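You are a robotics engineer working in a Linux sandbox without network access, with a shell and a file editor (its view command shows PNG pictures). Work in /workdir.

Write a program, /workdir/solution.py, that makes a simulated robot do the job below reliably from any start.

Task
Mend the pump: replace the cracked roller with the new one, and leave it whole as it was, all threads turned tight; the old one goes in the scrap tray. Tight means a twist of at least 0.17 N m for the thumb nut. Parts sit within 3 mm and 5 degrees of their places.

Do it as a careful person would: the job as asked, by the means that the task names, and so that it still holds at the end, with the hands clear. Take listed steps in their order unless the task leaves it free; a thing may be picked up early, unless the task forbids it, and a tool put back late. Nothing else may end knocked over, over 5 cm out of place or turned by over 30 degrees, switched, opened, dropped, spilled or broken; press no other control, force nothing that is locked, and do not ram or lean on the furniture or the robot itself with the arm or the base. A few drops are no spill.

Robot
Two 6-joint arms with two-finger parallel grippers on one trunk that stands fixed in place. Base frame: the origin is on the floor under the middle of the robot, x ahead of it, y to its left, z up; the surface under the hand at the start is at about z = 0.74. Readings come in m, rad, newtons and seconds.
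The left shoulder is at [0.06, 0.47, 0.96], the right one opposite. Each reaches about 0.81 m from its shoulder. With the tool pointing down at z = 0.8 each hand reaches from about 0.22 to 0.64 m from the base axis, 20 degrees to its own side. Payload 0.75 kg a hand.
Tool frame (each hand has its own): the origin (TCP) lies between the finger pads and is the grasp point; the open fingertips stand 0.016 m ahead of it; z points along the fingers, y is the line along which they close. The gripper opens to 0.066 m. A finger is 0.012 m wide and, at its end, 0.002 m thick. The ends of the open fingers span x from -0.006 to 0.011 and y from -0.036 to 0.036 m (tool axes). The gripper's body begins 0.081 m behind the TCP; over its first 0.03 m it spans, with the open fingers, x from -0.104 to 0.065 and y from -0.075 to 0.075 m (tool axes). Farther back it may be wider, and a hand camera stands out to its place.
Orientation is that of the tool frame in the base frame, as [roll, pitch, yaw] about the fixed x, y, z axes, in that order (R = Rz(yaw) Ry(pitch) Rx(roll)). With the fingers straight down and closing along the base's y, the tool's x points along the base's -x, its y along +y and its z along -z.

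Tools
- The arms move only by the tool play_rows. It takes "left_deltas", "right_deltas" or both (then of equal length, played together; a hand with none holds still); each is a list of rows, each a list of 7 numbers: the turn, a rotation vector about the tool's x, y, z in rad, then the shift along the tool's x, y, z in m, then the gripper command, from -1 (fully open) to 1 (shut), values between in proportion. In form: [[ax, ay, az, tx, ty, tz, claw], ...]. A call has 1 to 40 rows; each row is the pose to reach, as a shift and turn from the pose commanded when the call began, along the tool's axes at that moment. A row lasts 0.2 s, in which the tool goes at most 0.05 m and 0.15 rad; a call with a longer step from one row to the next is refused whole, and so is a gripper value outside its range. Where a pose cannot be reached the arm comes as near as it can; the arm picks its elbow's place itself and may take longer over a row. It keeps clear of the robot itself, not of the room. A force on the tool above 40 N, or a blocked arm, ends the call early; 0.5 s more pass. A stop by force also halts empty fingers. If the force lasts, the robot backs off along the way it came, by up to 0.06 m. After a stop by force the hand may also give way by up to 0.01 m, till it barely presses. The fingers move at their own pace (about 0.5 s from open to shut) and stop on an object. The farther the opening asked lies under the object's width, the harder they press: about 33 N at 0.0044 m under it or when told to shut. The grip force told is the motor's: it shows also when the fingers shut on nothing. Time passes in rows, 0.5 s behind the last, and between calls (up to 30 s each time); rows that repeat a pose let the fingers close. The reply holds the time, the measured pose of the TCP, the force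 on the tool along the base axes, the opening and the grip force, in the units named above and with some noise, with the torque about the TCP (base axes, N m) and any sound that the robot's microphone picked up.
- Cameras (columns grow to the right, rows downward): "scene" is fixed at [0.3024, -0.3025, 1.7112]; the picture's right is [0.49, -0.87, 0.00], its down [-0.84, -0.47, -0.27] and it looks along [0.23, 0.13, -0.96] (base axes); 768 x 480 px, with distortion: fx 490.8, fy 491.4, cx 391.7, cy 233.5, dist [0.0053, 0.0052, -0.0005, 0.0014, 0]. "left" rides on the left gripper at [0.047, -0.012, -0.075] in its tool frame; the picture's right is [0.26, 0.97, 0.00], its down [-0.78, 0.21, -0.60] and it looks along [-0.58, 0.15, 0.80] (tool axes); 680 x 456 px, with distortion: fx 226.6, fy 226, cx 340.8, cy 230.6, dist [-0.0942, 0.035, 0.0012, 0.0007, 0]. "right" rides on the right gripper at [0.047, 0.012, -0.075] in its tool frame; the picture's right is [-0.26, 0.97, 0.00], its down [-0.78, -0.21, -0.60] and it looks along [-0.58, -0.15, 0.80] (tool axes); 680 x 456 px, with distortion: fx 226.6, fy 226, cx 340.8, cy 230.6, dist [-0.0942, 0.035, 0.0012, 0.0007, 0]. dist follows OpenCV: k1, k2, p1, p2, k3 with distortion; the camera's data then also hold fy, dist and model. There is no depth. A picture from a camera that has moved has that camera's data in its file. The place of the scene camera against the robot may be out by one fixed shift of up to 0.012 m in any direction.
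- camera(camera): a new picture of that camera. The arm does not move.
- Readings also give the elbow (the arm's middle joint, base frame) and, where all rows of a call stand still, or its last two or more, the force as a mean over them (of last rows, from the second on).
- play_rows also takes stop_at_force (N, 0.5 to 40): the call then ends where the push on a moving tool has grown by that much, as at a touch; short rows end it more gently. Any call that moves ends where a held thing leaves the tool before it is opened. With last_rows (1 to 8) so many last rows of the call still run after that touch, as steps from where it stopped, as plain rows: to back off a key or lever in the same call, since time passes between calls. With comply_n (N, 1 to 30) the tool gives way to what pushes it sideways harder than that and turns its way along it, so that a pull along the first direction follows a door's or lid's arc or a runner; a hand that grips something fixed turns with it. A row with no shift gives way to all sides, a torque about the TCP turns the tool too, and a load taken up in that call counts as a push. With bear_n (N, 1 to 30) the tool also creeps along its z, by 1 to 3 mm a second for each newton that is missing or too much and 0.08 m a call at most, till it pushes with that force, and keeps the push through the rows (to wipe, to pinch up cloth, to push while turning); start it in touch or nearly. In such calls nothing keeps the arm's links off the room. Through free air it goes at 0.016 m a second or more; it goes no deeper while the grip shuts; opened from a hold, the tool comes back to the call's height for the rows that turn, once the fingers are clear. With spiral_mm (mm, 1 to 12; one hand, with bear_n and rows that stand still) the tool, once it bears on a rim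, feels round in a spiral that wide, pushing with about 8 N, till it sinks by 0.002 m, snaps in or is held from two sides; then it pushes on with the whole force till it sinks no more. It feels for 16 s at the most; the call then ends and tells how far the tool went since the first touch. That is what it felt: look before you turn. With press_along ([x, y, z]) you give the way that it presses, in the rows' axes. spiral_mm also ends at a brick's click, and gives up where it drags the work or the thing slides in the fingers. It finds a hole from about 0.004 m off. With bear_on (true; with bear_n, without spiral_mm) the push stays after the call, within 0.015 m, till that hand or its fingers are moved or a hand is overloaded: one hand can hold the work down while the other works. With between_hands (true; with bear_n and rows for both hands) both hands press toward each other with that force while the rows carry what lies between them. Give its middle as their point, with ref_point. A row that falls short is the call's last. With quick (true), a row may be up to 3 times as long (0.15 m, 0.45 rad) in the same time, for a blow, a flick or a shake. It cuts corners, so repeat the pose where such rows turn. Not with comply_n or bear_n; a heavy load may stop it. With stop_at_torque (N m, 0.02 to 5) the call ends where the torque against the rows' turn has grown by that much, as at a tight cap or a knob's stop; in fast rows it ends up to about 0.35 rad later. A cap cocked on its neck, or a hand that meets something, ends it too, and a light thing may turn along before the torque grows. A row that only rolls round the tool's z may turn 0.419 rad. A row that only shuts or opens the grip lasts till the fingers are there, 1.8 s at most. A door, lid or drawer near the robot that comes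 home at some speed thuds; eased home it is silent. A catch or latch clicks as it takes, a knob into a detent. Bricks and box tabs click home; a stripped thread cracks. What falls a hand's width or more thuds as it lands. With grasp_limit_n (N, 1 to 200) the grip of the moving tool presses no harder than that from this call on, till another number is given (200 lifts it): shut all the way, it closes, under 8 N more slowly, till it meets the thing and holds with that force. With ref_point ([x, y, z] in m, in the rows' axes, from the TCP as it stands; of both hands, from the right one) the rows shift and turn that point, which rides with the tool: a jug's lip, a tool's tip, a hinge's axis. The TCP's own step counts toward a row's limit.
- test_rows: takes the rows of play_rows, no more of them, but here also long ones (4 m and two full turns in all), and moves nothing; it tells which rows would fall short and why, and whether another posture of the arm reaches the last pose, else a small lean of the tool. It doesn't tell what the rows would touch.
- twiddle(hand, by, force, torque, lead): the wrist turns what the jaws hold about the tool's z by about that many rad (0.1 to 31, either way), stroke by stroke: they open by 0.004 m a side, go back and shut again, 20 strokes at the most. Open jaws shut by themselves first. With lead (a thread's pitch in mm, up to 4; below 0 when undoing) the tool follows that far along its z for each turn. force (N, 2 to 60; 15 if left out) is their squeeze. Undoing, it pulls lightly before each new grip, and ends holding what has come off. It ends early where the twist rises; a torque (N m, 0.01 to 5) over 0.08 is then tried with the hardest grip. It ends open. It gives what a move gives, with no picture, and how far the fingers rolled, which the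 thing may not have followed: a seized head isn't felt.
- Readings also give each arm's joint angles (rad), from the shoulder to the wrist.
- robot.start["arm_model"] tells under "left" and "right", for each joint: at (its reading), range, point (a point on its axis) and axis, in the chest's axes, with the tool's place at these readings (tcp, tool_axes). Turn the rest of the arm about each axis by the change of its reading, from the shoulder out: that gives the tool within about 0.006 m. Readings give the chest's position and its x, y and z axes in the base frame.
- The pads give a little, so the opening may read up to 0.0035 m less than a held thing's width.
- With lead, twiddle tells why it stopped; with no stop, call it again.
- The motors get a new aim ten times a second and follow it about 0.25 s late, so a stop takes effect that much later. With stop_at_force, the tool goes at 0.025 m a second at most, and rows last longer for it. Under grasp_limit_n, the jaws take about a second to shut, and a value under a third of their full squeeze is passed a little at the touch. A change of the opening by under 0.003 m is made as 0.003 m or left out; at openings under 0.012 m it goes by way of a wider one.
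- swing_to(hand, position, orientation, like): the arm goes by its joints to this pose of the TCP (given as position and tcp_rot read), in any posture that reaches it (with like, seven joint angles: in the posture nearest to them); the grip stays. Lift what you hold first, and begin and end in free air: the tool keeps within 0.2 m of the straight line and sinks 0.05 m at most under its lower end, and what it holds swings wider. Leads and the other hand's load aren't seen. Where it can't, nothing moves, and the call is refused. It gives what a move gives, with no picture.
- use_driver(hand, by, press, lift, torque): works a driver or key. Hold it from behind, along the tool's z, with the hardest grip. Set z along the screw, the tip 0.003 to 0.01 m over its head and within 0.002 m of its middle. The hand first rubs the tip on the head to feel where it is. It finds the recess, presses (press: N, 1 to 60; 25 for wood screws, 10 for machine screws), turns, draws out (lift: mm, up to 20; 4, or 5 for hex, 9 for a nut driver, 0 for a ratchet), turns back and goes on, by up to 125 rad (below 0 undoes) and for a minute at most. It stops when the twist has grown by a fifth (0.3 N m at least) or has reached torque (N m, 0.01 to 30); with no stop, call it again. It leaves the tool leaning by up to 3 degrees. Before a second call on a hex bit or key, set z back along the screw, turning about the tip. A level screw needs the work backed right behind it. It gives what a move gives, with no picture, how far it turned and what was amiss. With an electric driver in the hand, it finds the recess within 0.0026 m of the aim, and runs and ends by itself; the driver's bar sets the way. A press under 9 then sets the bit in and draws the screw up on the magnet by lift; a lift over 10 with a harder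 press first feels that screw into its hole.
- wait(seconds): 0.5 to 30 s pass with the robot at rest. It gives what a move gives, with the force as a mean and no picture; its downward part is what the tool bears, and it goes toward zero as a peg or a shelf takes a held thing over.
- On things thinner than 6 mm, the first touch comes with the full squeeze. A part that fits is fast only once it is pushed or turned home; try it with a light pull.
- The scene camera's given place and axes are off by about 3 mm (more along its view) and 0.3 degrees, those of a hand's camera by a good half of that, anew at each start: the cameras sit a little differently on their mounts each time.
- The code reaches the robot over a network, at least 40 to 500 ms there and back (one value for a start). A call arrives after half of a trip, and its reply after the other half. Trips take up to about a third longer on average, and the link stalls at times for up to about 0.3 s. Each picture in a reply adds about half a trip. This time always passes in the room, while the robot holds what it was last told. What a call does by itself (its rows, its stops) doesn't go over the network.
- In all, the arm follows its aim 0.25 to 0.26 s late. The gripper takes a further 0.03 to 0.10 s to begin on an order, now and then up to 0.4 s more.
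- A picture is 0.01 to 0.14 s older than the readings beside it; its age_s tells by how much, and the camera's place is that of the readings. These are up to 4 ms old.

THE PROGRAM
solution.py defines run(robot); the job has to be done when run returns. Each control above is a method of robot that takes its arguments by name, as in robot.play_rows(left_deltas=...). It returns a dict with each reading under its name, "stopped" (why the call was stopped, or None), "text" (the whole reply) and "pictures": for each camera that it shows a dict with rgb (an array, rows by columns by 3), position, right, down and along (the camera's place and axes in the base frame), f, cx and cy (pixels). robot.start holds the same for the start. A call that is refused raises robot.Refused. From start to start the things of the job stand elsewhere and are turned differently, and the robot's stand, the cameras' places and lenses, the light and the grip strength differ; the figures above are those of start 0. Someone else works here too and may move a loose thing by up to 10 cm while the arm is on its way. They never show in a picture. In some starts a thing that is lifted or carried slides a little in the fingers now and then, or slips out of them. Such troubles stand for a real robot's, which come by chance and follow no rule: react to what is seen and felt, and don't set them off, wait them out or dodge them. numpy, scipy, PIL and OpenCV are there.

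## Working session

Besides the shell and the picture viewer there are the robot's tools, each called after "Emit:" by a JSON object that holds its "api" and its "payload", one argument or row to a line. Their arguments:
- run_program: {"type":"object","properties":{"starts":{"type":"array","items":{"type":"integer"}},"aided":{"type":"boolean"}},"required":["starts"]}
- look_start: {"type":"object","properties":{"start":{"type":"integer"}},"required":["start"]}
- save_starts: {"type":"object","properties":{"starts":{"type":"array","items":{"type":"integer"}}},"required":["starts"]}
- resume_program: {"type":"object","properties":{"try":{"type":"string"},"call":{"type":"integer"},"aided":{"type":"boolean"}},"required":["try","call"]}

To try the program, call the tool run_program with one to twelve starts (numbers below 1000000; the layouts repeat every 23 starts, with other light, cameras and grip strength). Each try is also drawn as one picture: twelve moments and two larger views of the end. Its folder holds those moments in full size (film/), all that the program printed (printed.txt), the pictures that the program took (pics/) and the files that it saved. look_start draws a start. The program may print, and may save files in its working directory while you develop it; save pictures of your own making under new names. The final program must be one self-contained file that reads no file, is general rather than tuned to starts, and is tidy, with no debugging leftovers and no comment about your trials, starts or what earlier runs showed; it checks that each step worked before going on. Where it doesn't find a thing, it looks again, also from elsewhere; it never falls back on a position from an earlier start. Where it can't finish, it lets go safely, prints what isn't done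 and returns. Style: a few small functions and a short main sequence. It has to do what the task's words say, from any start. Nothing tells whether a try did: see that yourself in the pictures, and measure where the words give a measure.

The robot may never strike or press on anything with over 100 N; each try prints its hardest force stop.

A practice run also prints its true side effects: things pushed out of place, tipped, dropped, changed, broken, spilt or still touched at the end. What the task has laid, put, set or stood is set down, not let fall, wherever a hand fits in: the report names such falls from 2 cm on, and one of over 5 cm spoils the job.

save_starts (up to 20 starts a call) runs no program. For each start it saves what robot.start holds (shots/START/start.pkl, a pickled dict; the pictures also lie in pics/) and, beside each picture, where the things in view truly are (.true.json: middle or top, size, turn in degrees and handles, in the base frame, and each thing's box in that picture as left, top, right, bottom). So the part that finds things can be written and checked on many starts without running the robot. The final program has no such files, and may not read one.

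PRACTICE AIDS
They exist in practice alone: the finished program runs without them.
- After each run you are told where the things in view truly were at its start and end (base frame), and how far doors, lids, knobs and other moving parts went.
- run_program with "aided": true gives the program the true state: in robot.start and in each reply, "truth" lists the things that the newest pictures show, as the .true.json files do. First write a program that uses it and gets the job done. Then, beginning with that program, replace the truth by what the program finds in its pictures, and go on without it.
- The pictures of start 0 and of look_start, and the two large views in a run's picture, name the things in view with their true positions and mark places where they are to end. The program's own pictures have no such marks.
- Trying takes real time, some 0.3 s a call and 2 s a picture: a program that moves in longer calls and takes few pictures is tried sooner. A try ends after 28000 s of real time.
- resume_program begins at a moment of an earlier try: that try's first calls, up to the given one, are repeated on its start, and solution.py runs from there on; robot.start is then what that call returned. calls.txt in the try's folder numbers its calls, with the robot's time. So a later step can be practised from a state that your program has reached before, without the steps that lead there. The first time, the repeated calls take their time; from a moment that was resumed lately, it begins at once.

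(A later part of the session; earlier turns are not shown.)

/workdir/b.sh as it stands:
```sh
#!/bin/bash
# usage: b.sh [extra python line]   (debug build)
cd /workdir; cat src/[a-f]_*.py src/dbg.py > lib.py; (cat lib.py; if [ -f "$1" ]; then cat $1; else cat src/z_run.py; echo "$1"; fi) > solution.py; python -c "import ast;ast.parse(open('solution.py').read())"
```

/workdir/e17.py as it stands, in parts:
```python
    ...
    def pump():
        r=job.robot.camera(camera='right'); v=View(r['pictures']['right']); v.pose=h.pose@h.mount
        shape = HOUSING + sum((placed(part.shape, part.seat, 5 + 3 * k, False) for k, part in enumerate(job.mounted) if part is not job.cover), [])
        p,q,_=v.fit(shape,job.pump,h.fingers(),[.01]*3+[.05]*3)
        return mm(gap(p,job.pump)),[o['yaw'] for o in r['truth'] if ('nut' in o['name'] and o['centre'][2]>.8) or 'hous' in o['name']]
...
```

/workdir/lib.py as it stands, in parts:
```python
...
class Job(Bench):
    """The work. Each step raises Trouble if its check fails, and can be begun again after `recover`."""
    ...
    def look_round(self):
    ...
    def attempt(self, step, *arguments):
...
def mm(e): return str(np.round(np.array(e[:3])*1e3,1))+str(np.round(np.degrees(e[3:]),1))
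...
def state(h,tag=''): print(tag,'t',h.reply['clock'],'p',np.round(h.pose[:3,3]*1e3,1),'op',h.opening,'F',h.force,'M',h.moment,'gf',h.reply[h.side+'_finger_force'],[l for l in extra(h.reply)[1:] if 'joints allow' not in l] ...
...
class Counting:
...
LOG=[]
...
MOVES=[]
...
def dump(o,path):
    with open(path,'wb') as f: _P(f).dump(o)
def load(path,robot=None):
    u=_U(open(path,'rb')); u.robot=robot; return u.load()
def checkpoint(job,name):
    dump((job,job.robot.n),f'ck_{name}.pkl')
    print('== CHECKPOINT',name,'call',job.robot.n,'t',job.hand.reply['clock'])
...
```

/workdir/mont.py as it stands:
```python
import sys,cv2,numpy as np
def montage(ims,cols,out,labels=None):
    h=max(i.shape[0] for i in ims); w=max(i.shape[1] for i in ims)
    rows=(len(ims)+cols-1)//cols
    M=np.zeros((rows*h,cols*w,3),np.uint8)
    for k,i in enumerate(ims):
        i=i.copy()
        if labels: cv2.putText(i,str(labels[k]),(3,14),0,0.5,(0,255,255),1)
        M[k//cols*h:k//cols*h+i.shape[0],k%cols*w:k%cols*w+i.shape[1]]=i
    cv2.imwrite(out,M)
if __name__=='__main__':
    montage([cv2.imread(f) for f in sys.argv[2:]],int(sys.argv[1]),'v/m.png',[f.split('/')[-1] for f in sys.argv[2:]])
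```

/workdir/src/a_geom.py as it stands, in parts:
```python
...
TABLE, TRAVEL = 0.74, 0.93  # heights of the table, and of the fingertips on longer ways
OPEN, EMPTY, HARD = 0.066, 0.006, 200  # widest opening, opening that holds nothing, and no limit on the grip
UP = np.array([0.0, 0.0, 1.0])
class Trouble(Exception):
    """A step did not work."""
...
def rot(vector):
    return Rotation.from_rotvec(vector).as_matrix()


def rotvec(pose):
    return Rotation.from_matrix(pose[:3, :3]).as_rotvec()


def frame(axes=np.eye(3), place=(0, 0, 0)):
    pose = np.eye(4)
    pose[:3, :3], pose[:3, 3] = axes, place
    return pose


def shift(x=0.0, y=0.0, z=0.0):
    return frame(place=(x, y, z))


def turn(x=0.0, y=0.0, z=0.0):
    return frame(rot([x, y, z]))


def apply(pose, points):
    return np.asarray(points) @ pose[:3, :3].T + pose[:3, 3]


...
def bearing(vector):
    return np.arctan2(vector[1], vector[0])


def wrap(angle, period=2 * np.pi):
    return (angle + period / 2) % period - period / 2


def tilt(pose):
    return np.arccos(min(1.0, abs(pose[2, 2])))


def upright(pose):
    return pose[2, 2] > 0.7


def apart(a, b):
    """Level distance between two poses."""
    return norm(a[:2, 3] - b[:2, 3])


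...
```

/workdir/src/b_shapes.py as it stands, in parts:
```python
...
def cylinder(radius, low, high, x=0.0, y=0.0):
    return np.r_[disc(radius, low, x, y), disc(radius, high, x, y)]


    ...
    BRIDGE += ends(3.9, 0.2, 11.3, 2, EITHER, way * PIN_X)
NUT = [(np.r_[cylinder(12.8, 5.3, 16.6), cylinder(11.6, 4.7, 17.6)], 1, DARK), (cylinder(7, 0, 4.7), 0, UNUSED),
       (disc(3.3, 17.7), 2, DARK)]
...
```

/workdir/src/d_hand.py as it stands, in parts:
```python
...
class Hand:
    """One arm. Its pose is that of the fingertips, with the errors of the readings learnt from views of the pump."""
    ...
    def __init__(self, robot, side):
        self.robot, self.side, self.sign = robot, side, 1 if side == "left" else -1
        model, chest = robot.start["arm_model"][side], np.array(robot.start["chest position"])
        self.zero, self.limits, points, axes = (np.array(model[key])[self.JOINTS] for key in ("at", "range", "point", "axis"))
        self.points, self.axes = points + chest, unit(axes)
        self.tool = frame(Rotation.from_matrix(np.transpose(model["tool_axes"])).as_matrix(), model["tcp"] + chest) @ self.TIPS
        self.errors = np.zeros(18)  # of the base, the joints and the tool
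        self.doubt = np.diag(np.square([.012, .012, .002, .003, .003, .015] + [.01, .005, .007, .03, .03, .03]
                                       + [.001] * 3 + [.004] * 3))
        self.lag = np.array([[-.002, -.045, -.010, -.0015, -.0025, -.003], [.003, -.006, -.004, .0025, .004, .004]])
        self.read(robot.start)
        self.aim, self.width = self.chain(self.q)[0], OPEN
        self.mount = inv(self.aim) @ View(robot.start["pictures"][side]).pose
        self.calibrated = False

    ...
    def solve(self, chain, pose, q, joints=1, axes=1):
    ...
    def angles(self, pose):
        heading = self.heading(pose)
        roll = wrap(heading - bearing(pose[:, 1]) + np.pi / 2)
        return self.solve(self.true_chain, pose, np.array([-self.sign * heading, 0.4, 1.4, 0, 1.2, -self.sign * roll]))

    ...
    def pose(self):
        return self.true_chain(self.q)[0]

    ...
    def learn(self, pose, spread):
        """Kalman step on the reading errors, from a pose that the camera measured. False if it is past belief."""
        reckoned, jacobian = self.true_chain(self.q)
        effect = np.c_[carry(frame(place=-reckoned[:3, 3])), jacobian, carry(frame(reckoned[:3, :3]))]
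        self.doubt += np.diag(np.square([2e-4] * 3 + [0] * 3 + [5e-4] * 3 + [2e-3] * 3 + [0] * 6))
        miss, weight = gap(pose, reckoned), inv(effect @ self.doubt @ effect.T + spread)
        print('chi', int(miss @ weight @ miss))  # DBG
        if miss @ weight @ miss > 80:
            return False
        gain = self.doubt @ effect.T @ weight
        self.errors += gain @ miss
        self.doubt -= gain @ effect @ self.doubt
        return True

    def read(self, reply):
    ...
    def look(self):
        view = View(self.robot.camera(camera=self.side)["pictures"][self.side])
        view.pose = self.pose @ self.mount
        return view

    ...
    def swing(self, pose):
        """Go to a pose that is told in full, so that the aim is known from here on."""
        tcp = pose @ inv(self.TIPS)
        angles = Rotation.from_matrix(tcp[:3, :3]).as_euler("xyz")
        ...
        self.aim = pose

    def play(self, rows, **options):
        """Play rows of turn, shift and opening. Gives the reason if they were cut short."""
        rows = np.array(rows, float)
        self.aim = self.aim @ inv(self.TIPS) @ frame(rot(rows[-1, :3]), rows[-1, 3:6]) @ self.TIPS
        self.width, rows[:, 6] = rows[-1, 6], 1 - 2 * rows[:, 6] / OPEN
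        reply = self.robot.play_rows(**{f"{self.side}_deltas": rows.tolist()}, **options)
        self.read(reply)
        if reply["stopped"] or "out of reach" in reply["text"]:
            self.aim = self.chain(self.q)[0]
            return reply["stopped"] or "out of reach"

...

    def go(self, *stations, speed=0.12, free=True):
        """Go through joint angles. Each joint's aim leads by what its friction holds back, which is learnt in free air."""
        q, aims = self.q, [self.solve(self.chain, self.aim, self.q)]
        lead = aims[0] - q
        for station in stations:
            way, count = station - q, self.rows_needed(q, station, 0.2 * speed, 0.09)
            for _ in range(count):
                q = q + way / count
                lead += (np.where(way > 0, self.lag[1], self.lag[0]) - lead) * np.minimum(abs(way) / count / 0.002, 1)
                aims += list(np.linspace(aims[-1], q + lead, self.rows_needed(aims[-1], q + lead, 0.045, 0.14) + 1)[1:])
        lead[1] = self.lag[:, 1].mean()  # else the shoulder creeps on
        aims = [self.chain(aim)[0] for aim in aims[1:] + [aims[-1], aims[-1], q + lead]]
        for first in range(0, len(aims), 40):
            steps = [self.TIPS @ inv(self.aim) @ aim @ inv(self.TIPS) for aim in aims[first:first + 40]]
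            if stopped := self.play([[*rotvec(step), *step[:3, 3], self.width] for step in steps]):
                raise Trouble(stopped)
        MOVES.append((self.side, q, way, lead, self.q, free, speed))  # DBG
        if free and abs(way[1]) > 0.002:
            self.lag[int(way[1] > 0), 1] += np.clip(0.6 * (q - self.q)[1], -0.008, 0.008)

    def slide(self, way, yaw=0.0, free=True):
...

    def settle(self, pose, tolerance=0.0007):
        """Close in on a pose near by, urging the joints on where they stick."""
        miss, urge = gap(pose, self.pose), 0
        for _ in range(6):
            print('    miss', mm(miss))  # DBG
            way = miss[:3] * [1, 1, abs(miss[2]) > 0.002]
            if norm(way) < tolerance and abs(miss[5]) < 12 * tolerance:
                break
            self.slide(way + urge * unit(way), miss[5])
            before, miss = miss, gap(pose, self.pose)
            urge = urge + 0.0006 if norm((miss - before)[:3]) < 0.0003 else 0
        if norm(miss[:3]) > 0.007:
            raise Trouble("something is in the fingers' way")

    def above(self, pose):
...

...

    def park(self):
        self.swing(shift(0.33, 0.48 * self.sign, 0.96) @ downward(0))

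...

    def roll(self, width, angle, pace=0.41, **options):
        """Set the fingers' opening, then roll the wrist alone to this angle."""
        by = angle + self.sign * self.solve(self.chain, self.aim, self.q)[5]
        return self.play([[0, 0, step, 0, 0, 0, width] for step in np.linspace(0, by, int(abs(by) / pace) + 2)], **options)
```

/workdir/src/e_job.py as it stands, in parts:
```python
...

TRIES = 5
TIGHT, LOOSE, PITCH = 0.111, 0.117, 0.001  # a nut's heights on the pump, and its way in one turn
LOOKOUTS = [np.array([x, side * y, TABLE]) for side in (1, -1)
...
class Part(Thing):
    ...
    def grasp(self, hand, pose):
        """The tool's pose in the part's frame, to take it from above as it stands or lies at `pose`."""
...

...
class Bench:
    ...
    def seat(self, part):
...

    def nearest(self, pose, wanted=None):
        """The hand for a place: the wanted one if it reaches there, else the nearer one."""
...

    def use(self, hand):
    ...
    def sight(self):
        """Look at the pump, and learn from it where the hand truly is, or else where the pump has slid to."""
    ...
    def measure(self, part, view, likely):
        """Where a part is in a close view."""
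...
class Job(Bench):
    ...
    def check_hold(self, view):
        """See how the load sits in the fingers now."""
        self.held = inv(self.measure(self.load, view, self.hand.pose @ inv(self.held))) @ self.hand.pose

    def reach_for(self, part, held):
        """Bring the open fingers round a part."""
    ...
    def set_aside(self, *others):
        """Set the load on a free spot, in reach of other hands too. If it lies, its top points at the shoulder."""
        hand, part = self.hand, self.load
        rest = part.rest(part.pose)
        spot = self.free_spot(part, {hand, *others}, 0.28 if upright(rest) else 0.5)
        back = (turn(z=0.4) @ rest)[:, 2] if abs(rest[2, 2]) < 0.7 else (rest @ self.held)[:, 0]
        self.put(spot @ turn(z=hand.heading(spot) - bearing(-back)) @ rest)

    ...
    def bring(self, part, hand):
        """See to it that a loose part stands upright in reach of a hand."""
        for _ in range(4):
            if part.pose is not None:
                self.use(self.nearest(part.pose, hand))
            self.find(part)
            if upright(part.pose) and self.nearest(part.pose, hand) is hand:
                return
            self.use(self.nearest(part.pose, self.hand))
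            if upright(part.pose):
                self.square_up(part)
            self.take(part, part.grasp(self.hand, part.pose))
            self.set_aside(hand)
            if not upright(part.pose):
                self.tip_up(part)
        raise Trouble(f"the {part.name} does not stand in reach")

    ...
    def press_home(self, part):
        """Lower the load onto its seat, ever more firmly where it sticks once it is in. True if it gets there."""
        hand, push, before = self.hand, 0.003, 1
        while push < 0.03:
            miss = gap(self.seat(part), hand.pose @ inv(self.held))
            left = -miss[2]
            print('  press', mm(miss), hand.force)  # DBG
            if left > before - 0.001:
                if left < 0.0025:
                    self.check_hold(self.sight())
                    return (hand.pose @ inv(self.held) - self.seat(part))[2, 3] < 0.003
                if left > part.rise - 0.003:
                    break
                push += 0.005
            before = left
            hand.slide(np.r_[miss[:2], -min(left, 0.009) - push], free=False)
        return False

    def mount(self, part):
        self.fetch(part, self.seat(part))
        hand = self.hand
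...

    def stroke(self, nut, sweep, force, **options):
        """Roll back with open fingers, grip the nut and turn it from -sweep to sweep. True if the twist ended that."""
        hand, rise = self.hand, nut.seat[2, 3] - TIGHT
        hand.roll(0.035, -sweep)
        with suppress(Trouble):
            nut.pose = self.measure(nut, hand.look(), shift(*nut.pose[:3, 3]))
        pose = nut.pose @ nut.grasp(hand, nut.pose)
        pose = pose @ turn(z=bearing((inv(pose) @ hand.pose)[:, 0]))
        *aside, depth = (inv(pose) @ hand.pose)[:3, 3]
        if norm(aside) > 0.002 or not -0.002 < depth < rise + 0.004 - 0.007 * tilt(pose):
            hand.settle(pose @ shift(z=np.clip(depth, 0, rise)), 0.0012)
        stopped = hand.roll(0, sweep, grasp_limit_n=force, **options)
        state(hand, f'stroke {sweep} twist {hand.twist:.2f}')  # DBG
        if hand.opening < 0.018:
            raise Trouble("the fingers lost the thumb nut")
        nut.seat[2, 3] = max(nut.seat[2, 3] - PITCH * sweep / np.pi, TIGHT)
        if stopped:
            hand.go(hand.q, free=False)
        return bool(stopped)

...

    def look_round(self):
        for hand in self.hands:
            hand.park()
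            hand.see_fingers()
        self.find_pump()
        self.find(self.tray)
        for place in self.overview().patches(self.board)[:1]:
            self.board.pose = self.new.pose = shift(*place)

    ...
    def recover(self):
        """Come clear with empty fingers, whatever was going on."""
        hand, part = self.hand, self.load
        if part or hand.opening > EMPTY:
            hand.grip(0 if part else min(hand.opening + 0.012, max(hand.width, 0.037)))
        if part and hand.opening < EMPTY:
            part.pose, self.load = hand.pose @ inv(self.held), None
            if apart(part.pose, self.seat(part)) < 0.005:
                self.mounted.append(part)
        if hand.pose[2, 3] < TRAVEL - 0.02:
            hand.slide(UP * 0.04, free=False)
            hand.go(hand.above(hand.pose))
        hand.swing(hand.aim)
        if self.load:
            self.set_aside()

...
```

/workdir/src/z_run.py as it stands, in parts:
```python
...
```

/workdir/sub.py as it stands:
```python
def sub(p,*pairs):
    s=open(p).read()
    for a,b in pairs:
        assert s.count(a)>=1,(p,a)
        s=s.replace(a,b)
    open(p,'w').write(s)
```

```bash
cd /workdir && python - <<'E'
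from sub import sub
import re
s=open('src/e_job.py').read()
a=s.index('    def stroke(self'); b=s.index('    def look_round')
s=s[:a]+'''    def set_to(self, nut):
        """Bring the fingers round a nut on the pump. Gives the widest sweep that the arm has there."""
        self.use(self.nearest(self.seat(nut)))
        self.reach_for(nut, nut.grasp(self.hand, self.seat(nut)))
        return self.hand.take_stance()

    def stroke(self, nut, sweep, force):
        """Swing back with open fingers, grip the nut and turn it from -sweep to sweep. Gives the twist at the end."""
        hand, hold, height = self.hand, UP * 0.0075, nut.seat[2, 3] - PITCH * sweep / np.pi
        hand.wind(apply(nut.pose, hold), -sweep, 0.036)
        with suppress(Trouble):
            nut.pose = self.measure(nut, hand.look(), shift(*nut.pose[:3, 3]))
        miss = apply(nut.pose, hold) - hand.pose[:3, 3]
        print('    miss', mm(np.r_[miss, 0, 0, 0]))  # DBG
        if norm(miss[:2]) > 0.0025 or abs(miss[2]) > 0.004:
            hand.settle(shift(*miss) @ hand.pose, 0.002, 0.0035)
        nut.seat[2, 3] = min(nut.seat[2, 3], height)  # the safe guess, should the stroke be cut short
        hand.wind(hand.pose[:3, 3], sweep, 0, force)
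        state(hand, f'stroke {sweep:.2f} twist {hand.twist:.2f}'); print([(o['centre'][2], o['yaw']) for o in LOG[-1][7] or [] if 'nut' in o['name'] and norm(o['centre'] - nut.pose[:3, 3]) < .03])  # DBG
        if hand.opening < 0.018:
            raise Trouble("the fingers lost the thumb nut")
        nut.seat[2, 3] = max(height, TIGHT)
        return hand.twist

    def unscrew(self, nut):
        """Spin a nut up, and off its thread in short strokes, which do not cock it on the stud."""
        widest = self.set_to(nut)
        self.stroke(nut, -0.4, HARD)
        while (left := (LOOSE - nut.seat[2, 3]) / PITCH * np.pi) > -1.2:
            self.stroke(nut, -np.clip(left - 0.4, 0.55, widest), GENTLE)
        self.leave(nut)

    def tighten(self, nut):
        """Spin a nut down, then feel for its seat in short strokes, and go on till the twist has been firm."""
        widest = self.set_to(nut)
        twist, firmness = self.stroke(nut, 0.25, HARD), 0
        while twist < 0.17 and (left := (nut.seat[2, 3] - TIGHT) / PITCH * np.pi) > 0.9:
            self.stroke(nut, min(left - 0.6, widest), GENTLE)
        for _ in range(30):
            twist = self.stroke(nut, 0.08 if twist > 0.12 else 0.25, HARD)
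            firmness += np.clip(twist - 0.21, 0, 0.1)
            if firmness > 0.13:
                return self.leave(nut)
        self.leave(nut)
        raise Trouble("the thumb nut does not get tight")

    def leave(self, nut):
        """Draw the fingers off a nut, and check that it has come as far as it was turned."""
        hand, nut.seat[2, 3] = self.hand, min(nut.seat[2, 3], LOOSE)
        hand.wind(hand.pose[:3, 3], 0, 0.038)
        hand.slide(UP * 0.035)
        height = self.measure(nut, self.sight(), self.seat(nut))[2, 3] - TABLE
        hand.rise()
        if abs(height - nut.seat[2, 3]) > 0.0025:
            nut.seat[2, 3] = np.clip(height - PITCH, TIGHT, LOOSE)
            raise Trouble("the thumb nut has not followed the fingers")

'''+s[b:]
open('src/e_job.py','w').write(s)
sub('src/e_job.py',
('TRIES = 5\n','TRIES, GENTLE = 5, 10  # tries at a step, and the grip that spins a nut\n'),
('''        if hand.pose[2, 3] < TRAVEL - 0.02:
            hand.slide(UP * 0.04, free=False)
            hand.go(hand.above(hand.pose))
        hand.swing(hand.aim)
''','''        if hand.pose[2, 3] < TRAVEL - 0.02:
            hand.slide(UP * 0.04, free=False)
        hand.rise()
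'''),
('0.28 if upright(rest) else 0.5','0.35 if upright(rest) else 0.5'),
('''if upright(part.pose) and self.nearest(part.pose, hand) is hand:''','''if upright(part.pose) and 0.33 < apart(hand.shoulder, part.pose) < Hand.REACH:'''),
('''        while push < 0.03:''','''        while push < 0.02:'''),
('''            hand.slide(np.r_[miss[:2], -min(left, 0.009) - push], free=False)
        return False''','''            try:
                hand.slide(np.r_[miss[:2], -min(left, 0.009) - push], free=False)
            except Trouble:
                break
        return False'''),
('''        """See how the load sits in the fingers now."""
''','''        """See how the load sits in the fingers now."""
        if self.hand.opening < EMPTY:
            raise Trouble(f"the {self.load.name} has slipped out")
'''))
s=open('src/d_hand.py').read()
a=s.index('    def roll(self')
s=s[:a]+'''    def take_stance(self):
        """Get ready to turn an upright thing. Gives how far the hand can turn either way.

        A hand that is nearly upright just rolls its wrist. One that leans has to swing round the thing, and leans more for that."""
        lean = tilt(self.pose)
        self.stance = None if lean < 0.12 else self.pose @ turn(y=-0.12)
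        return 2.8 if self.stance is None else np.arccos(lean / (lean + 0.12))

    def wind(self, place, angle, width, force=HARD):
        """Set the fingers' opening, then turn about a place to this angle, clockwise from the stance."""
        if self.stance is None:
            by = angle + self.sign * self.solve(self.chain, self.aim, self.q)[5]
            self.play([[0, 0, step, 0, 0, 0, width] for step in np.linspace(0, by, int(abs(by) / 0.41) + 2)], grasp_limit_n=force)
        else:
            now, self.width = wrap(bearing(self.stance[:, 1]) - bearing(self.pose[:, 1])), width
            steps = np.linspace(now, angle, int(abs(angle - now) / 0.27) + 2)[1:]
            stations = [self.angles(frame(rot(-UP * step) @ self.stance[:3, :3], place)) for step in steps]
            self.go(*stations, free=width > 0, haste=3, grasp_limit_n=force)


'''
open('src/d_hand.py','w').write(s)
sub('src/d_hand.py',
('''        self.calibrated = False''','''        self.calibrated, self.stance = False, None'''),
('''opening. Gives the reason if they were cut short."""''','''opening."""'''),
('''            return reply["stopped"] or "out of reach"''','''            raise Trouble(reply["stopped"] or "the place is out of reach")'''),
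('speed=0.12, free=True):','speed=0.12, free=True, haste=1, **options):'),
('0.2 * speed, 0.09)','0.2 * speed, 0.1 * haste)'),
('0.045, 0.14) + 1','0.045, 0.14 * haste) + 1'),
('for aim in aims[1:] + [aims[-1]','for aim in aims + [aims[-1]'),
('''            if stopped := self.play([[*rotvec(step), *step[:3, 3], self.width] for step in steps]):
                raise Trouble(stopped)
''','''            self.play([[*rotvec(step), *step[:3, 3], self.width] for step in steps], quick=haste > 1, **options)
'''),
('def settle(self, pose, tolerance=0.0007):','def settle(self, pose, tolerance, height_tolerance=0.0025):'),
('abs(miss[2]) > 0.002]','abs(miss[2]) > height_tolerance]'),
('''        if norm(miss[:3]) > 0.007:''','''        if norm(miss[:3]) > 0.008:'''),
('''    def park(self):''','''    def rise(self):
        self.go(self.above(self.pose))
        self.swing(self.aim)

    def park(self):'''),
('''        self.doubt += np.diag(np.square([2e-4] * 3 + [0] * 3 + [5e-4] * 3 + [2e-3] * 3 + [0] * 6))
''','''        creep = np.r_[pose[1, 3], -pose[0, 3], 0, 0, 0, 1, np.zeros(12)] * 0.005  # the pump may have turned a little
        self.doubt += np.outer(creep, creep) + np.diag(np.square([6e-4, 6e-4, 2e-4, 0, 0, 0] + [5e-4] * 3 + [2e-3] * 3 + [0] * 6))
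'''))
sub('src/b_shapes.py',('cylinder(12.8, 5.3, 16.6), cylinder(11.6,','cylinder(12.9, 5.3, 16.6), cylinder(11.7,'))
E
grep -n "CHECKPOINT" runs/032_start0/printed.txt | tr '\n' ' '; ./b.sh "TRIES=1;STOP=13;RESUME=('/workdir/runs/032_start0/ck_12.pkl',12)"
```

```text
6:== CHECKPOINT 1 call 10 t 16.9 23:== CHECKPOINT 2 call 35 t 82.8 93:== CHECKPOINT 3 call 122 t 280.6 142:== CHECKPOINT 4 call 188 t 442.7 155:== CHECKPOINT 5 call 203 t 478.9 166:== CHECKPOINT 6 call 216 t 512.1 169:== CHECKPOINT 7 call 218 t 519.9 184:== CHECKPOINT 8 call 237 t 560.1 234:== CHECKPOINT 9 call 293 t 688.6 257:== CHECKPOINT 10 call 317 t 742.7 281:== CHECKPOINT 11 call 341 t 796.6 306:== CHECKPOINT 12 call 370 t 870.2 
```

```bash
cd /workdir && cat > e19.py <<'E'
TRIES=1
def run(robot):
    robot=Counting(robot); job=Job(robot); job.look_round()
    h=job.nearest(job.pump.pose); nut=max(job.nuts,key=lambda n:apart(h.shoulder,job.seat(n)))
    checkpoint(job,'1')
    for k,step in enumerate((job.take_off,job.mount,job.tighten)):
        if not job.attempt(step,nut): break
        checkpoint(job,str(k+2))
    dump(LOG, 'log.pkl'); dump(MOVES, 'moves.pkl')
E
./b.sh e19.py
```

```text
(no output)
```

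Emit:
{"api": "run_program", "payload": {
  "starts": [12,17],
  "aided": true
}}

```text
start 12: the program ran to its end; ended at 628 s after 275 calls; force stops 0; side effects: none; picture: runs/033_start12/film.png
truly, at the start (base frame, m): dosing pump housing middle [0.526, -0.103, 0.801], turned -117.0 degrees; pump roller middle [0.539, -0.09, 0.82], turned -117.0 degrees; new roller middle [0.474, 0.146, 0.762], turned -66.0 degrees; roller bridge middle [0.531, -0.105, 0.84], turned -117.0 degrees; pump cover middle [0.531, -0.105, 0.841], turned -117.0 degrees; thumb nut middle [0.558, -0.051, 0.86], turned -117.0 degrees; thumb nut middle [0.504, -0.16, 0.86], turned -117.0 degrees; cracked roller middle [0.523, -0.121, 0.82], turned -117.0 degrees; scrap tray top [0.509, -0.358, 0.744], turned -94.0 degrees; scrap tray middle [0.509, -0.358, 0.752], turned -94.0 degrees; doser spares board middle [0.51, 0.17, 0.75], turned -72.0 degrees
truly, at the end (base frame, m): dosing pump housing middle [0.523, -0.102, 0.801], turned -116.0 degrees; pump roller middle [0.536, -0.09, 0.82], turned -117.0 degrees; new roller middle [0.474, 0.146, 0.762], turned -66.0 degrees; roller bridge middle [0.529, -0.105, 0.84], turned -116.0 degrees; pump cover middle [0.528, -0.105, 0.841], turned -115.0 degrees; thumb nut middle [0.555, -0.05, 0.86], turned -18.0 degrees; thumb nut middle [0.503, -0.16, 0.86], turned -115.0 degrees; cracked roller middle [0.521, -0.12, 0.82], turned -116.0 degrees; scrap tray top [0.509, -0.358, 0.744], turned -94.0 degrees; doser leaflet middle [0.78, -0.021, 0.873], turned -86.0 degrees; doser spares board middle [0.51, 0.17, 0.75], turned -72.0 degrees; scrap tray middle [0.509, -0.358, 0.752], turned -94.0 degrees
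1][0. 0. 0.]
stroke 0.69 twist 0.06 t 562.2 p [570.2 -42.6 858.6] op 0.0241 F [ -9.2 -12.3  -6.7] M [ 0.14 -0.05  0.16] gf 8.0 []
[(0.861, -46.0)]
  measure thumb nut [-0.   0.1 -0.2][ 0.1 -0.1  0.1] 0.81
    miss [1.6 0.8 2. ][0. 0. 0.]
stroke 0.69 twist 0.02 t 569.6 p [570.6 -42.2 858.1] op 0.0241 F [-11.3 -13.2  -6.8] M [ 0.26 -0.28  0.18] gf 9.5 []
[(0.861, -123.0)]
  measure thumb nut [-0.2  0.1 -0.4][ 0.1 -0.1  0.1] 0.81
    miss [1.2 0.7 1.9][0. 0. 0.]
stroke 0.69 twist 0.02 t 576.7 p [570.4 -42.6 859. ] op 0.0241 F [-13.1 -16.8  -7.4] M [ 0.28 -0.32  0.2 ] gf 8.3 []
[(0.86, 150.0)]
  measure thumb nut [-0.5  0.3 -0.2][ 0. -0.  0.] 0.81
    miss [1.1 1.3 1.4][0. 0. 0.]
stroke 0.25 twist 0.04 t 582.2 p [570.5 -43.3 858.6] op 0.0235 F [-3.8 -5.2 -0.3] M [ 0.29 -0.15  0.16] gf 32.8 []
[(0.86, 79.0)]
  measure thumb nut [-0.1  0.1 -0.2][ 0.  -0.1 -0. ] 0.77
    miss [1.6 0.5 1.1][0. 0. 0.]
stroke 0.25 twist 0.12 t 587.3 p [570.2 -43.1 858.2] op 0.0235 F [3.6 2.3 0.5] M [-0.35  0.15 -0.01] gf 33.2 []
[(0.86, 47.0)]
  measure thumb nut [-0.7 -0.1 -0.1][ 0.1 -0.   0. ] 0.86
    miss [-0.7 -1.  -1.2][0. 0. 0.]
stroke 0.08 twist -0.00 t 592.2 p [571.9 -42.4 860.4] op 0.0235 F [ 2.7  2.  -2.9] M [0.16 0.2  0.13] gf 33.1 []
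[(0.86, 16.0)]
  measure thumb nut [ 0.3 -0.2 -0.4][ 0.1 -0.  -0. ] 0.8
    miss [1.9 0.2 0.9][0. 0. 0.]
stroke 0.25 twist 0.19 t 597.6 p [569.  -43.  858.1] op 0.0235 F [ -9.3 -11.   -0.2] M [ 0.23 -0.13  0.31] gf 33.0 []
[(0.86, 7.0)]
  measure thumb nut [-0.5  0.4  0.7][ 0.1 -0.1  0. ] 0.86
    miss [-0.7 -0.8 -0.6][0. 0. 0.]
stroke 0.08 twist 0.20 t 603.3 p [571.4 -42.4 859.8] op 0.0238 F [ 1.6  0.9 -4.7] M [-0.21  0.13  0.17] gf 32.5 []
[(0.86, -9.0)]
  measure thumb nut [0.6 0.4 0.8][ 0.  -0.1  0.2] 0.87
    miss [1.3 0.2 0.9][0. 0. 0.]
stroke 0.08 twist 0.20 t 608.5 p [569.4 -43.9 858.3] op 0.0235 F [-15.2 -16.1  -7.1] M [ 0.27 -0.19  0.3 ] gf 33.1 []
[(0.86, -12.0)]
  measure thumb nut [-0.6 -0.  -0.7][ 0.  -0.   0.1] 0.84
    miss [0.6 0.  1.9][0. 0. 0.]
stroke 0.08 twist 0.38 t 614.0 p [571.9 -42.3 857.1] op 0.0238 F [-1.2 -2.   0.6] M [ 0.25 -0.39  0.43] gf 33.3 []
[(0.86, -14.0)]
  measure thumb nut [ 0.3 -0.2 -0.3][0.  0.  0.1] 0.75
    miss [1.5 0.6 1.9][0. 0. 0.]
stroke 0.08 twist 0.56 t 618.7 p [573.8 -46.  857. ] op 0.0238 F [4.4 0.9 0.5] M [-0.16 -0.31  0.47] gf 33.0 []
[(0.86, -16.0)]
  sight [0.2 1.1 0.4][ 0.1 -0.2  0.4] 0.9 chi 3
  measure thumb nut [-0.2 -0.4  0.7][ 0.1 -0.1  0. ] 0.94
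== CHECKPOINT 4 call 275 t 627.6

start 17: the program ran to its end; ended at 555 s after 265 calls; force stops 0; side effects: none; picture: runs/033_start17/film.png
truly, at the start (base frame, m): dosing pump housing middle [0.437, -0.074, 0.801], turned -120.0 degrees; pump roller middle [0.451, -0.062, 0.82], turned -120.0 degrees; new roller middle [0.561, 0.197, 0.762], turned 9.0 degrees; roller bridge middle [0.443, -0.077, 0.84], turned -120.0 degrees; pump cover middle [0.443, -0.077, 0.841], turned -120.0 degrees; thumb nut middle [0.473, -0.024, 0.86], turned -120.0 degrees; thumb nut middle [0.412, -0.129, 0.86], turned -120.0 degrees; cracked roller middle [0.434, -0.092, 0.82], turned -120.0 degrees; scrap tray top [0.501, -0.299, 0.744], turned -115.0 degrees; scrap tray middle [0.501, -0.299, 0.752], turned -115.0 degrees; doser spares board middle [0.538, 0.171, 0.75], turned -118.0 degrees
truly, at the end (base frame, m): dosing pump housing middle [0.437, -0.072, 0.801], turned -119.0 degrees; pump roller middle [0.45, -0.061, 0.82], turned -119.0 degrees; new roller middle [0.561, 0.197, 0.762], turned 9.0 degrees; roller bridge middle [0.441, -0.076, 0.84], turned -119.0 degrees; pump cover middle [0.442, -0.075, 0.841], turned -119.0 degrees; thumb nut middle [0.472, -0.022, 0.86], turned -91.0 degrees; thumb nut middle [0.412, -0.129, 0.86], turned -119.0 degrees; cracked roller middle [0.433, -0.09, 0.82], turned -119.0 degrees; doser spares board middle [0.538, 0.171, 0.75], turned -118.0 degrees; scrap tray middle [0.501, -0.299, 0.752], turned -115.0 degrees; doser leaflet middle [0.781, -0.186, 0.873], turned -98.0 degrees
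25 twist -0.01 t 503.5 p [470.5 -27.2 858.1] op 0.0232 F [-13.1 -16.   -3.5] M [ 0.27 -0.28  0.03] gf 33.2 []
[(0.86, -25.0)]
  measure thumb nut [-0.2  0.1 -0.1][ 0.1 -0.1  0.2] 1.0
    miss [1.3 1.8 2.1][0. 0. 0.]
stroke 0.25 twist 0.14 t 508.5 p [469.9 -27.8 857.5] op 0.0232 F [-0.5 -1.  -0.7] M [-0.27 -0.11  0.05] gf 33.4 []
[(0.86, -51.0)]
  measure thumb nut [-0.1  0.1 -0.4][ 0.  -0.1  0.2] 0.97
    miss [ 0.5 -0.1  1.4][0. 0. 0.]
stroke 0.08 twist 0.19 t 512.7 p [472.2 -26.5 857.8] op 0.0234 F [2.4 1.3 1.2] M [-0.1  -0.13  0.15] gf 33.3 []
[(0.86, -78.0)]
  measure thumb nut [0.  0.1 0.1][ 0.  -0.   0.1] 0.97
    miss [-0.3 -0.5  0.2][0. 0. 0.]
stroke 0.08 twist 0.22 t 516.7 p [472.5 -26.2 859.1] op 0.0236 F [ 0.3  0.6 -4.8] M [-0.08 -0.09  0.19] gf 33.2 []
[(0.86, -80.0)]
  measure thumb nut [ 0.  -0.1  0.2][ 0.  -0.1  0.1] 0.97
    miss [1.2 0.4 2.8][0. 0. 0.]
stroke 0.08 twist 0.34 t 520.7 p [471.6 -26.9 856.7] op 0.0236 F [ 9.4  8.7 -0.4] M [-0.07  0.1   0.36] gf 32.6 []
[(0.86, -81.0)]
  measure thumb nut [ 0.1  0.3 -0.3][ 0.  -0.1  0.1] 0.97
    miss [ 0.9 -0.1 -2.5][0. 0. 0.]
stroke 0.08 twist 0.21 t 525.1 p [472.2 -26.4 861.8] op 0.0236 F [ 9.3 10.   0.1] M [-0.13  0.12  0.21] gf 32.7 []
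[(0.86, -82.0)]
  measure thumb nut [ 0.   0.1 -0. ][ 0.  -0.   0.1] 0.95
    miss [ 1.2 -0.9 -1.2][0. 0. 0.]
stroke 0.08 twist 0.22 t 529.5 p [472.5 -25.9 860.6] op 0.0236 F [-0.3 -3.  -1.7] M [ 0.03 -0.25  0.19] gf 33.1 []
[(0.86, -83.0)]
  measure thumb nut [-0.1  0.  -0.4][-0.  -0.   0.1] 0.96
    miss [0.7 0.1 2.1][0. 0. 0.]
stroke 0.08 twist 0.11 t 533.6 p [472.3 -26.3 856.7] op 0.0236 F [10.7 11.4  4.2] M [-0.22  0.19  0.1 ] gf 32.8 []
[(0.86, -84.0)]
  measure thumb nut [-0.2 -0.2  0.4][ 0.  -0.1 -0.1] 0.95
    miss [ 1.1 -0.3 -1.2][0. 0. 0.]
stroke 0.25 twist 0.20 t 538.5 p [470.3 -26.6 860.6] op 0.0234 F [-11.3 -13.6  -1.3] M [ 0.43 -0.12  0.32] gf 33.3 []
[(0.86, -84.0)]
  measure thumb nut [-0.1  0.2  0.2][ 0. -0.  0.] 0.99
    miss [0.2 0.1 0.4][0. 0. 0.]
stroke 0.08 twist 0.17 t 543.6 p [471.7 -26.3 859.1] op 0.0236 F [-1.8 -1.4  0.1] M [-0.11 -0.1   0.13] gf 32.9 []
[(0.86, -91.0)]
  measure thumb nut [ 0.   0.  -0.1][ 0.  -0.1  0.1] 0.99
    miss [-0.  -0.2  0. ][0. 0. 0.]
stroke 0.08 twist 0.23 t 547.6 p [471.7 -26.2 859.2] op 0.0236 F [-6.6 -9.3  0.1] M [ 0.28 -0.19  0.28] gf 33.0 []
[(0.86, -91.0)]
  sight [ 1.3 -1.5  0.1][ 0.  -0.  -0.8] 0.97 chi 7
  measure thumb nut [-0.3  0.1  0.3][ 0.  -0.   0.1] 0.99
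== CHECKPOINT 4 call 265 t 555.4
```

```bash
cd /workdir && ls && wc -l src/*.py && cat b.sh v.sh m.sh && cat src/z_run.py && cat src/dbg.py
```

```text
D.pkl
D2.pkl
b.sh
ba.py
crop.py
e1.py
e10.py
e11.py
e12.py
e13.py
e14.py
e15.py
e16.py
e17.py
e18.py
e19.py
e2.py
e3.py
e4.py
e5.py
e6.py
e7.py
e8.py
e9.py
fing.py
fing2.py
kin0.py
lib.py
m.sh
mock.py
mont.py
pics
runs
shots
solution.py
src
start0
sub.py
t1.py
t10.py
t11.py
t12.py
t13.py
t14.py
t15.py
t16.py
t17.py
t2.py
t3.py
t4.py
t5.py
t6.py
t7.py
t8.py
t9.py
v
v.sh
vis0.py
   88 src/a_geom.py
   64 src/b_shapes.py
  194 src/c_vision.py
  215 src/d_hand.py
   53 src/dbg.py
  472 src/e_job.py
   15 src/z_run.py
 1101 total
#!/bin/bash
# usage: b.sh [extra python line]   (debug build)
cd /workdir; cat src/[a-f]_*.py src/dbg.py > lib.py; (cat lib.py; if [ -f "$1" ]; then cat $1; else cat src/z_run.py; echo "$1"; fi) > solution.py; python -c "import ast;ast.parse(open('solution.py').read())"
#!/bin/bash
# v.sh run from to : condensed log between checkpoints
sed -n "/CHECKPOINT $2 /,/CHECKPOINT $3 /p" /workdir/runs/$1/printed.txt | grep -v "^   T " | sed -E 's/(miss|press) (\[[^]]*\])\[[^]]*\]/\1 \2/; s/ M \[[^]]*\]//; s/; the commanded pose is now the measured one//; s/ +/ /g; s/\[ /[/g; s/ \[\]$//' | awk '{ if ($1=="miss") printf "%s", substr($0,6); else printf "\n%s", $0 }' | cut -c1-230
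#!/bin/bash
# m.sh run cols scale n1 n2 ...
cd /workdir; r=$1; c=$2; s=$3; shift 3; f=""; for n in "$@"; do f="$f $(ls runs/$r/d$(printf %03d $n)_*)"; done
python mont.py $c $f; python -c "
import cv2; im=cv2.imread('v/m.png'); cv2.imwrite('v/m.png',cv2.resize(im,None,fx=$s,fy=$s,interpolation=cv2.INTER_AREA))"
def run(robot):
    robot = Counting(robot)  # DBG
    job = Job(robot)
    steps = list(job.steps())
    if RESUME: job = restore(robot._r, RESUME[0]); steps = list(job.steps())[RESUME[1]:]  # DBG
    while steps and job.attempt(*steps[0][1:]):
        steps.pop(0)
        checkpoint(job, str(16 - len(steps)))  # DBG
        if 16 - len(steps) == STOP: break  # DBG
    with suppress(Trouble, robot.Refused):
        if steps:
            job.recover()
        job.hand.park()
    print("Not done: " + "; ".join(step[0] for step in steps) + "." if steps else "The pump is mended.")
    dump(LOG, 'log.pkl'); dump(MOVES, 'moves.pkl')  # DBG
import pickle
np.set_printoptions(suppress=True,linewidth=200,precision=4)
_N=[0]
def mm(e): return str(np.round(np.array(e[:3])*1e3,1))+str(np.round(np.degrees(e[3:]),1))
def show(view,shape,tag,k=2):
    im=(255*(np.clip(cv2.resize(view.image[...,::-1],None,fx=k,fy=k,interpolation=cv2.INTER_CUBIC),0,255)/255.)**0.7).astype(np.uint8)
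    if shape:
        for p in (view.pixels(flat(view.outline(shape)[0]))+.5)*k-.5: cv2.circle(im,tuple(np.rint(p).astype(int)),1,(0,255,0),-1)
    _N[0]+=1
    if tag: cv2.imwrite(f'd{_N[0]:03d}_{tag}.jpg',im)
    return im
def truth(robot,names=None):
    if 'truth' not in robot.start: return
    r=robot.camera(camera='scene')
    for o in r.get('truth',[]):
        if 'centre' in o and (names is None or any(n in o['name'] for n in names)): print('   T',o['name'],o['centre'],o['yaw'],o['tilt'],end=';')
    print()
def extra(r): return [l for l in r['text'].split('\n') if not l.startswith(('left_','right_','chest'))]
def state(h,tag=''): print(tag,'t',h.reply['clock'],'p',np.round(h.pose[:3,3]*1e3,1),'op',h.opening,'F',h.force,'M',h.moment,'gf',h.reply[h.side+'_finger_force'],[l for l in extra(h.reply)[1:] if 'joints allow' not in l])
def heading(h,p): return bearing(np.array(p[:2])-h.points[1][:2])
def pump_truth(t):
    T={o['name']:o for o in t}; c=T['pump cover']['centre']
    return shift(c[0],c[1],0.74)@turn(z=np.radians(T['pump cover']['yaw']))
class Counting:
    def __init__(s,robot,n=0): s._r,s.n,s.start,s.Refused=robot,n,robot.start,robot.Refused
    def __getattr__(s,name):
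        f=getattr(s._r,name)
        def call(**kw):
            r=f(**kw); s.n+=1; s.last=r
            return r
        return call
LOG=[]
RESUME=None
STOP=99
MOVES=[]
import io
class _P(pickle.Pickler):
    def persistent_id(s,o):
        if isinstance(o,Counting): return 'robot'
        if isinstance(o,type) and o.__name__ in ('Job','Hand','Part','View','Thing'): return o.__name__
class _U(pickle.Unpickler):
    def persistent_load(s,i): return s.robot if i=='robot' else globals()[i]
def dump(o,path):
    with open(path,'wb') as f: _P(f).dump(o)
def load(path,robot=None):
    u=_U(open(path,'rb')); u.robot=robot; return u.load()
def checkpoint(job,name):
    dump((job,job.robot.n),f'ck_{name}.pkl')
    print('== CHECKPOINT',name,'call',job.robot.n,'t',job.hand.reply['clock'])
def restore(robot,path):
    r=Counting(robot); job,r.n=load(path,r); r.last=robot.start
    job.cover.shape=COVER
    return job
```

```bash
cd /workdir && cat src/a_geom.py src/b_shapes.py
```

```text
from contextlib import suppress

import cv2
import numpy as np
from numpy.linalg import inv, norm
from scipy.spatial.transform import Rotation

TABLE, TRAVEL = 0.74, 0.93  # heights of the table, and of the fingertips on longer ways
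OPEN, EMPTY, HARD = 0.066, 0.006, 200  # widest opening, opening that holds nothing, and no limit on the grip
UP = np.array([0.0, 0.0, 1.0])


class Trouble(Exception):
    """A step did not work."""


# ---------------------------------------------------------------- geometry

def rot(vector):
    return Rotation.from_rotvec(vector).as_matrix()


def rotvec(pose):
    return Rotation.from_matrix(pose[:3, :3]).as_rotvec()


def frame(axes=np.eye(3), place=(0, 0, 0)):
    pose = np.eye(4)
    pose[:3, :3], pose[:3, 3] = axes, place
    return pose


def shift(x=0.0, y=0.0, z=0.0):
    return frame(place=(x, y, z))


def turn(x=0.0, y=0.0, z=0.0):
    return frame(rot([x, y, z]))


def apply(pose, points):
    return np.asarray(points) @ pose[:3, :3].T + pose[:3, 3]


def gap(a, b):
    """Shift and turn that lead from pose b to pose a."""
    return np.r_[a[:3, 3] - b[:3, 3], rotvec(a[:3, :3] @ b[:3, :3].T)]


def moved(pose, step):
    return frame(rot(step[3:]) @ pose[:3, :3], pose[:3, 3] + step[:3])


def unit(vectors):
    return vectors / (norm(vectors, axis=-1, keepdims=True) + 1e-12)


def bearing(vector):
    return np.arctan2(vector[1], vector[0])


def wrap(angle, period=2 * np.pi):
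    return (angle + period / 2) % period - period / 2


def tilt(pose):
    return np.arccos(min(1.0, abs(pose[2, 2])))


def upright(pose):
    return pose[2, 2] > 0.7


def apart(a, b):
    """Level distance between two poses."""
    return norm(a[:2, 3] - b[:2, 3])


def downward(yaw):
    return turn(z=yaw) @ turn(y=np.pi)


def carry(pose):
    """Turns a small shift and turn of a frame, on its own axes, into the same motion told at the origin."""
    axes = pose[:3, :3]
    return np.block([[axes, np.cross(pose[:3, 3], axes.T).T], [np.zeros((3, 3)), axes]])


# ---------------------------------------------------------------- shapes
# A shape is a list of convex solids (points, layer, edge). A solid hides the outlines of those of its own and lower
# layers. Its own outline is not used, or darker or lighter than what lies round it, or either.

UNUSED, DARK, LIGHT, EITHER = 0, 1, -1, 2


def disc(radius, z, x=0.0, y=0.0):
    """Points of a level circle; all shapes are given in mm."""
    a = np.linspace(0, 2 * np.pi, 48, endpoint=False)
    return np.c_[x + radius * np.cos(a), y + radius * np.sin(a), np.full(48, z)] / 1000


def ends(radius, low, high, layer, edge, x=0.0):
    """The two ends of a cylinder or a hole, each of which shows from its own side only."""
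    return [(disc(radius, low, x)[::-1], layer, edge), (disc(radius, high, x), layer, edge)]


def cylinder(radius, low, high, x=0.0, y=0.0):
    return np.r_[disc(radius, low, x, y), disc(radius, high, x, y)]


def slab(half_x, half_y, low, high, radius):
    return np.vstack([cylinder(radius, low, high, x * (half_x - radius), y * (half_y - radius))
                      for x in (-1, 1) for y in (-1, 1)])


def box(half_x, half_y, low, high, radius):
    a, b = np.mgrid[0:np.pi / 2:4j, 0:np.pi / 2:4j].reshape(2, -1)
    corner = np.array([half_x, half_y, (high - low) / 2]) + radius * (
        np.c_[np.cos(a) * np.cos(b), np.sin(a) * np.cos(b), np.sin(b)] - 1)
    signs = np.mgrid[-1:2:2, -1:2:2, -1:2:2].reshape(3, -1).T
    return ((corner * signs[:, None]).reshape(-1, 3) + [0, 0, (low + high) / 2]) / 1000


def placed(shape, pose, layer=0, used=True):
    return [(apply(pose, points), own + layer, edge if used else UNUSED) for points, own, edge in shape]


def finger_shape(opening):
    tip = [[8.4, 0, 15.2], [-1.3, 0, 15.2], [8.4, 2.4, 15.2], [-1.3, 2.4, 15.2],
           [19.9, 5.3, -40], [-20.9, 5.3, -40], [19.9, 24, -40], [-20.9, 24, -40]]
    root = [[x, y, z] for x, z in ((20, -35), (-20, -35), (31, -47), (28, -62), (-29, -62)) for y in (4, 27)]
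    return [((np.array(points) / 1000 + [0, opening / 2, -0.013]) * [1, side, 1], layer, edge)
            for side in (-1, 1) for points, layer, edge in ((tip, 50, DARK), (root, 51, UNUSED))]


STUD_X, PIN_X = 61.1, 17.2
HOUSING = [(box(77.9, 59.85, 3.1, 63.3, 5.1), 0, DARK), (cylinder(43, 63.3, 75), 1, EITHER), (disc(37, 75), 2, DARK)]
COVER = [(box(15, 6, 36, 52, 1), 0, UNUSED), (cylinder(43, 0, 36), 1, DARK), (box(58, 9, 32, 36, 0.1), 0, EITHER)]
BRIDGE = [(box(27.05, 8.05, 0.2, 11.3, 1), 0, EITHER)]
for way in (-1, 1):
    HOUSING += [(cylinder(8, 63.3, 106.5, way * STUD_X), 3, EITHER),  # post
                (cylinder(3, 106.5, 123, way * STUD_X), 4, UNUSED),  # stud
                (cylinder(11, 66, 94, way * PIN_X), 3, UNUSED)]  # roller
    HOUSING += [(cylinder(6, way * 43, way * 72, x, 69.2)[:, [0, 2, 1]], 1, UNUSED) for x in (-16, 16)]  # tube ends
    COVER += [(cylinder(11, 32, 36, way * STUD_X), 1, EITHER), (disc(3.6, 34, way * STUD_X), 2, EITHER)]
    BRIDGE += ends(3.9, 0.2, 11.3, 2, EITHER, way * PIN_X)
NUT = [(np.r_[cylinder(12.9, 5.3, 16.6), cylinder(11.7, 4.7, 17.6)], 1, DARK), (cylinder(7, 0, 4.7), 0, UNUSED),
       (disc(3.3, 17.7), 2, DARK)]
ROLLER = [(cylinder(11, 0, 28), 0, EITHER), *ends(11, 0, 28, 1, EITHER), *ends(3.9, 0, 28, 2, DARK)]
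TRAY = [(slab(64, 49, 1.5, 24, 8), 0, DARK)]
BOARD = [(slab(50, 50, 0, 8, 10), 0, DARK)]
```

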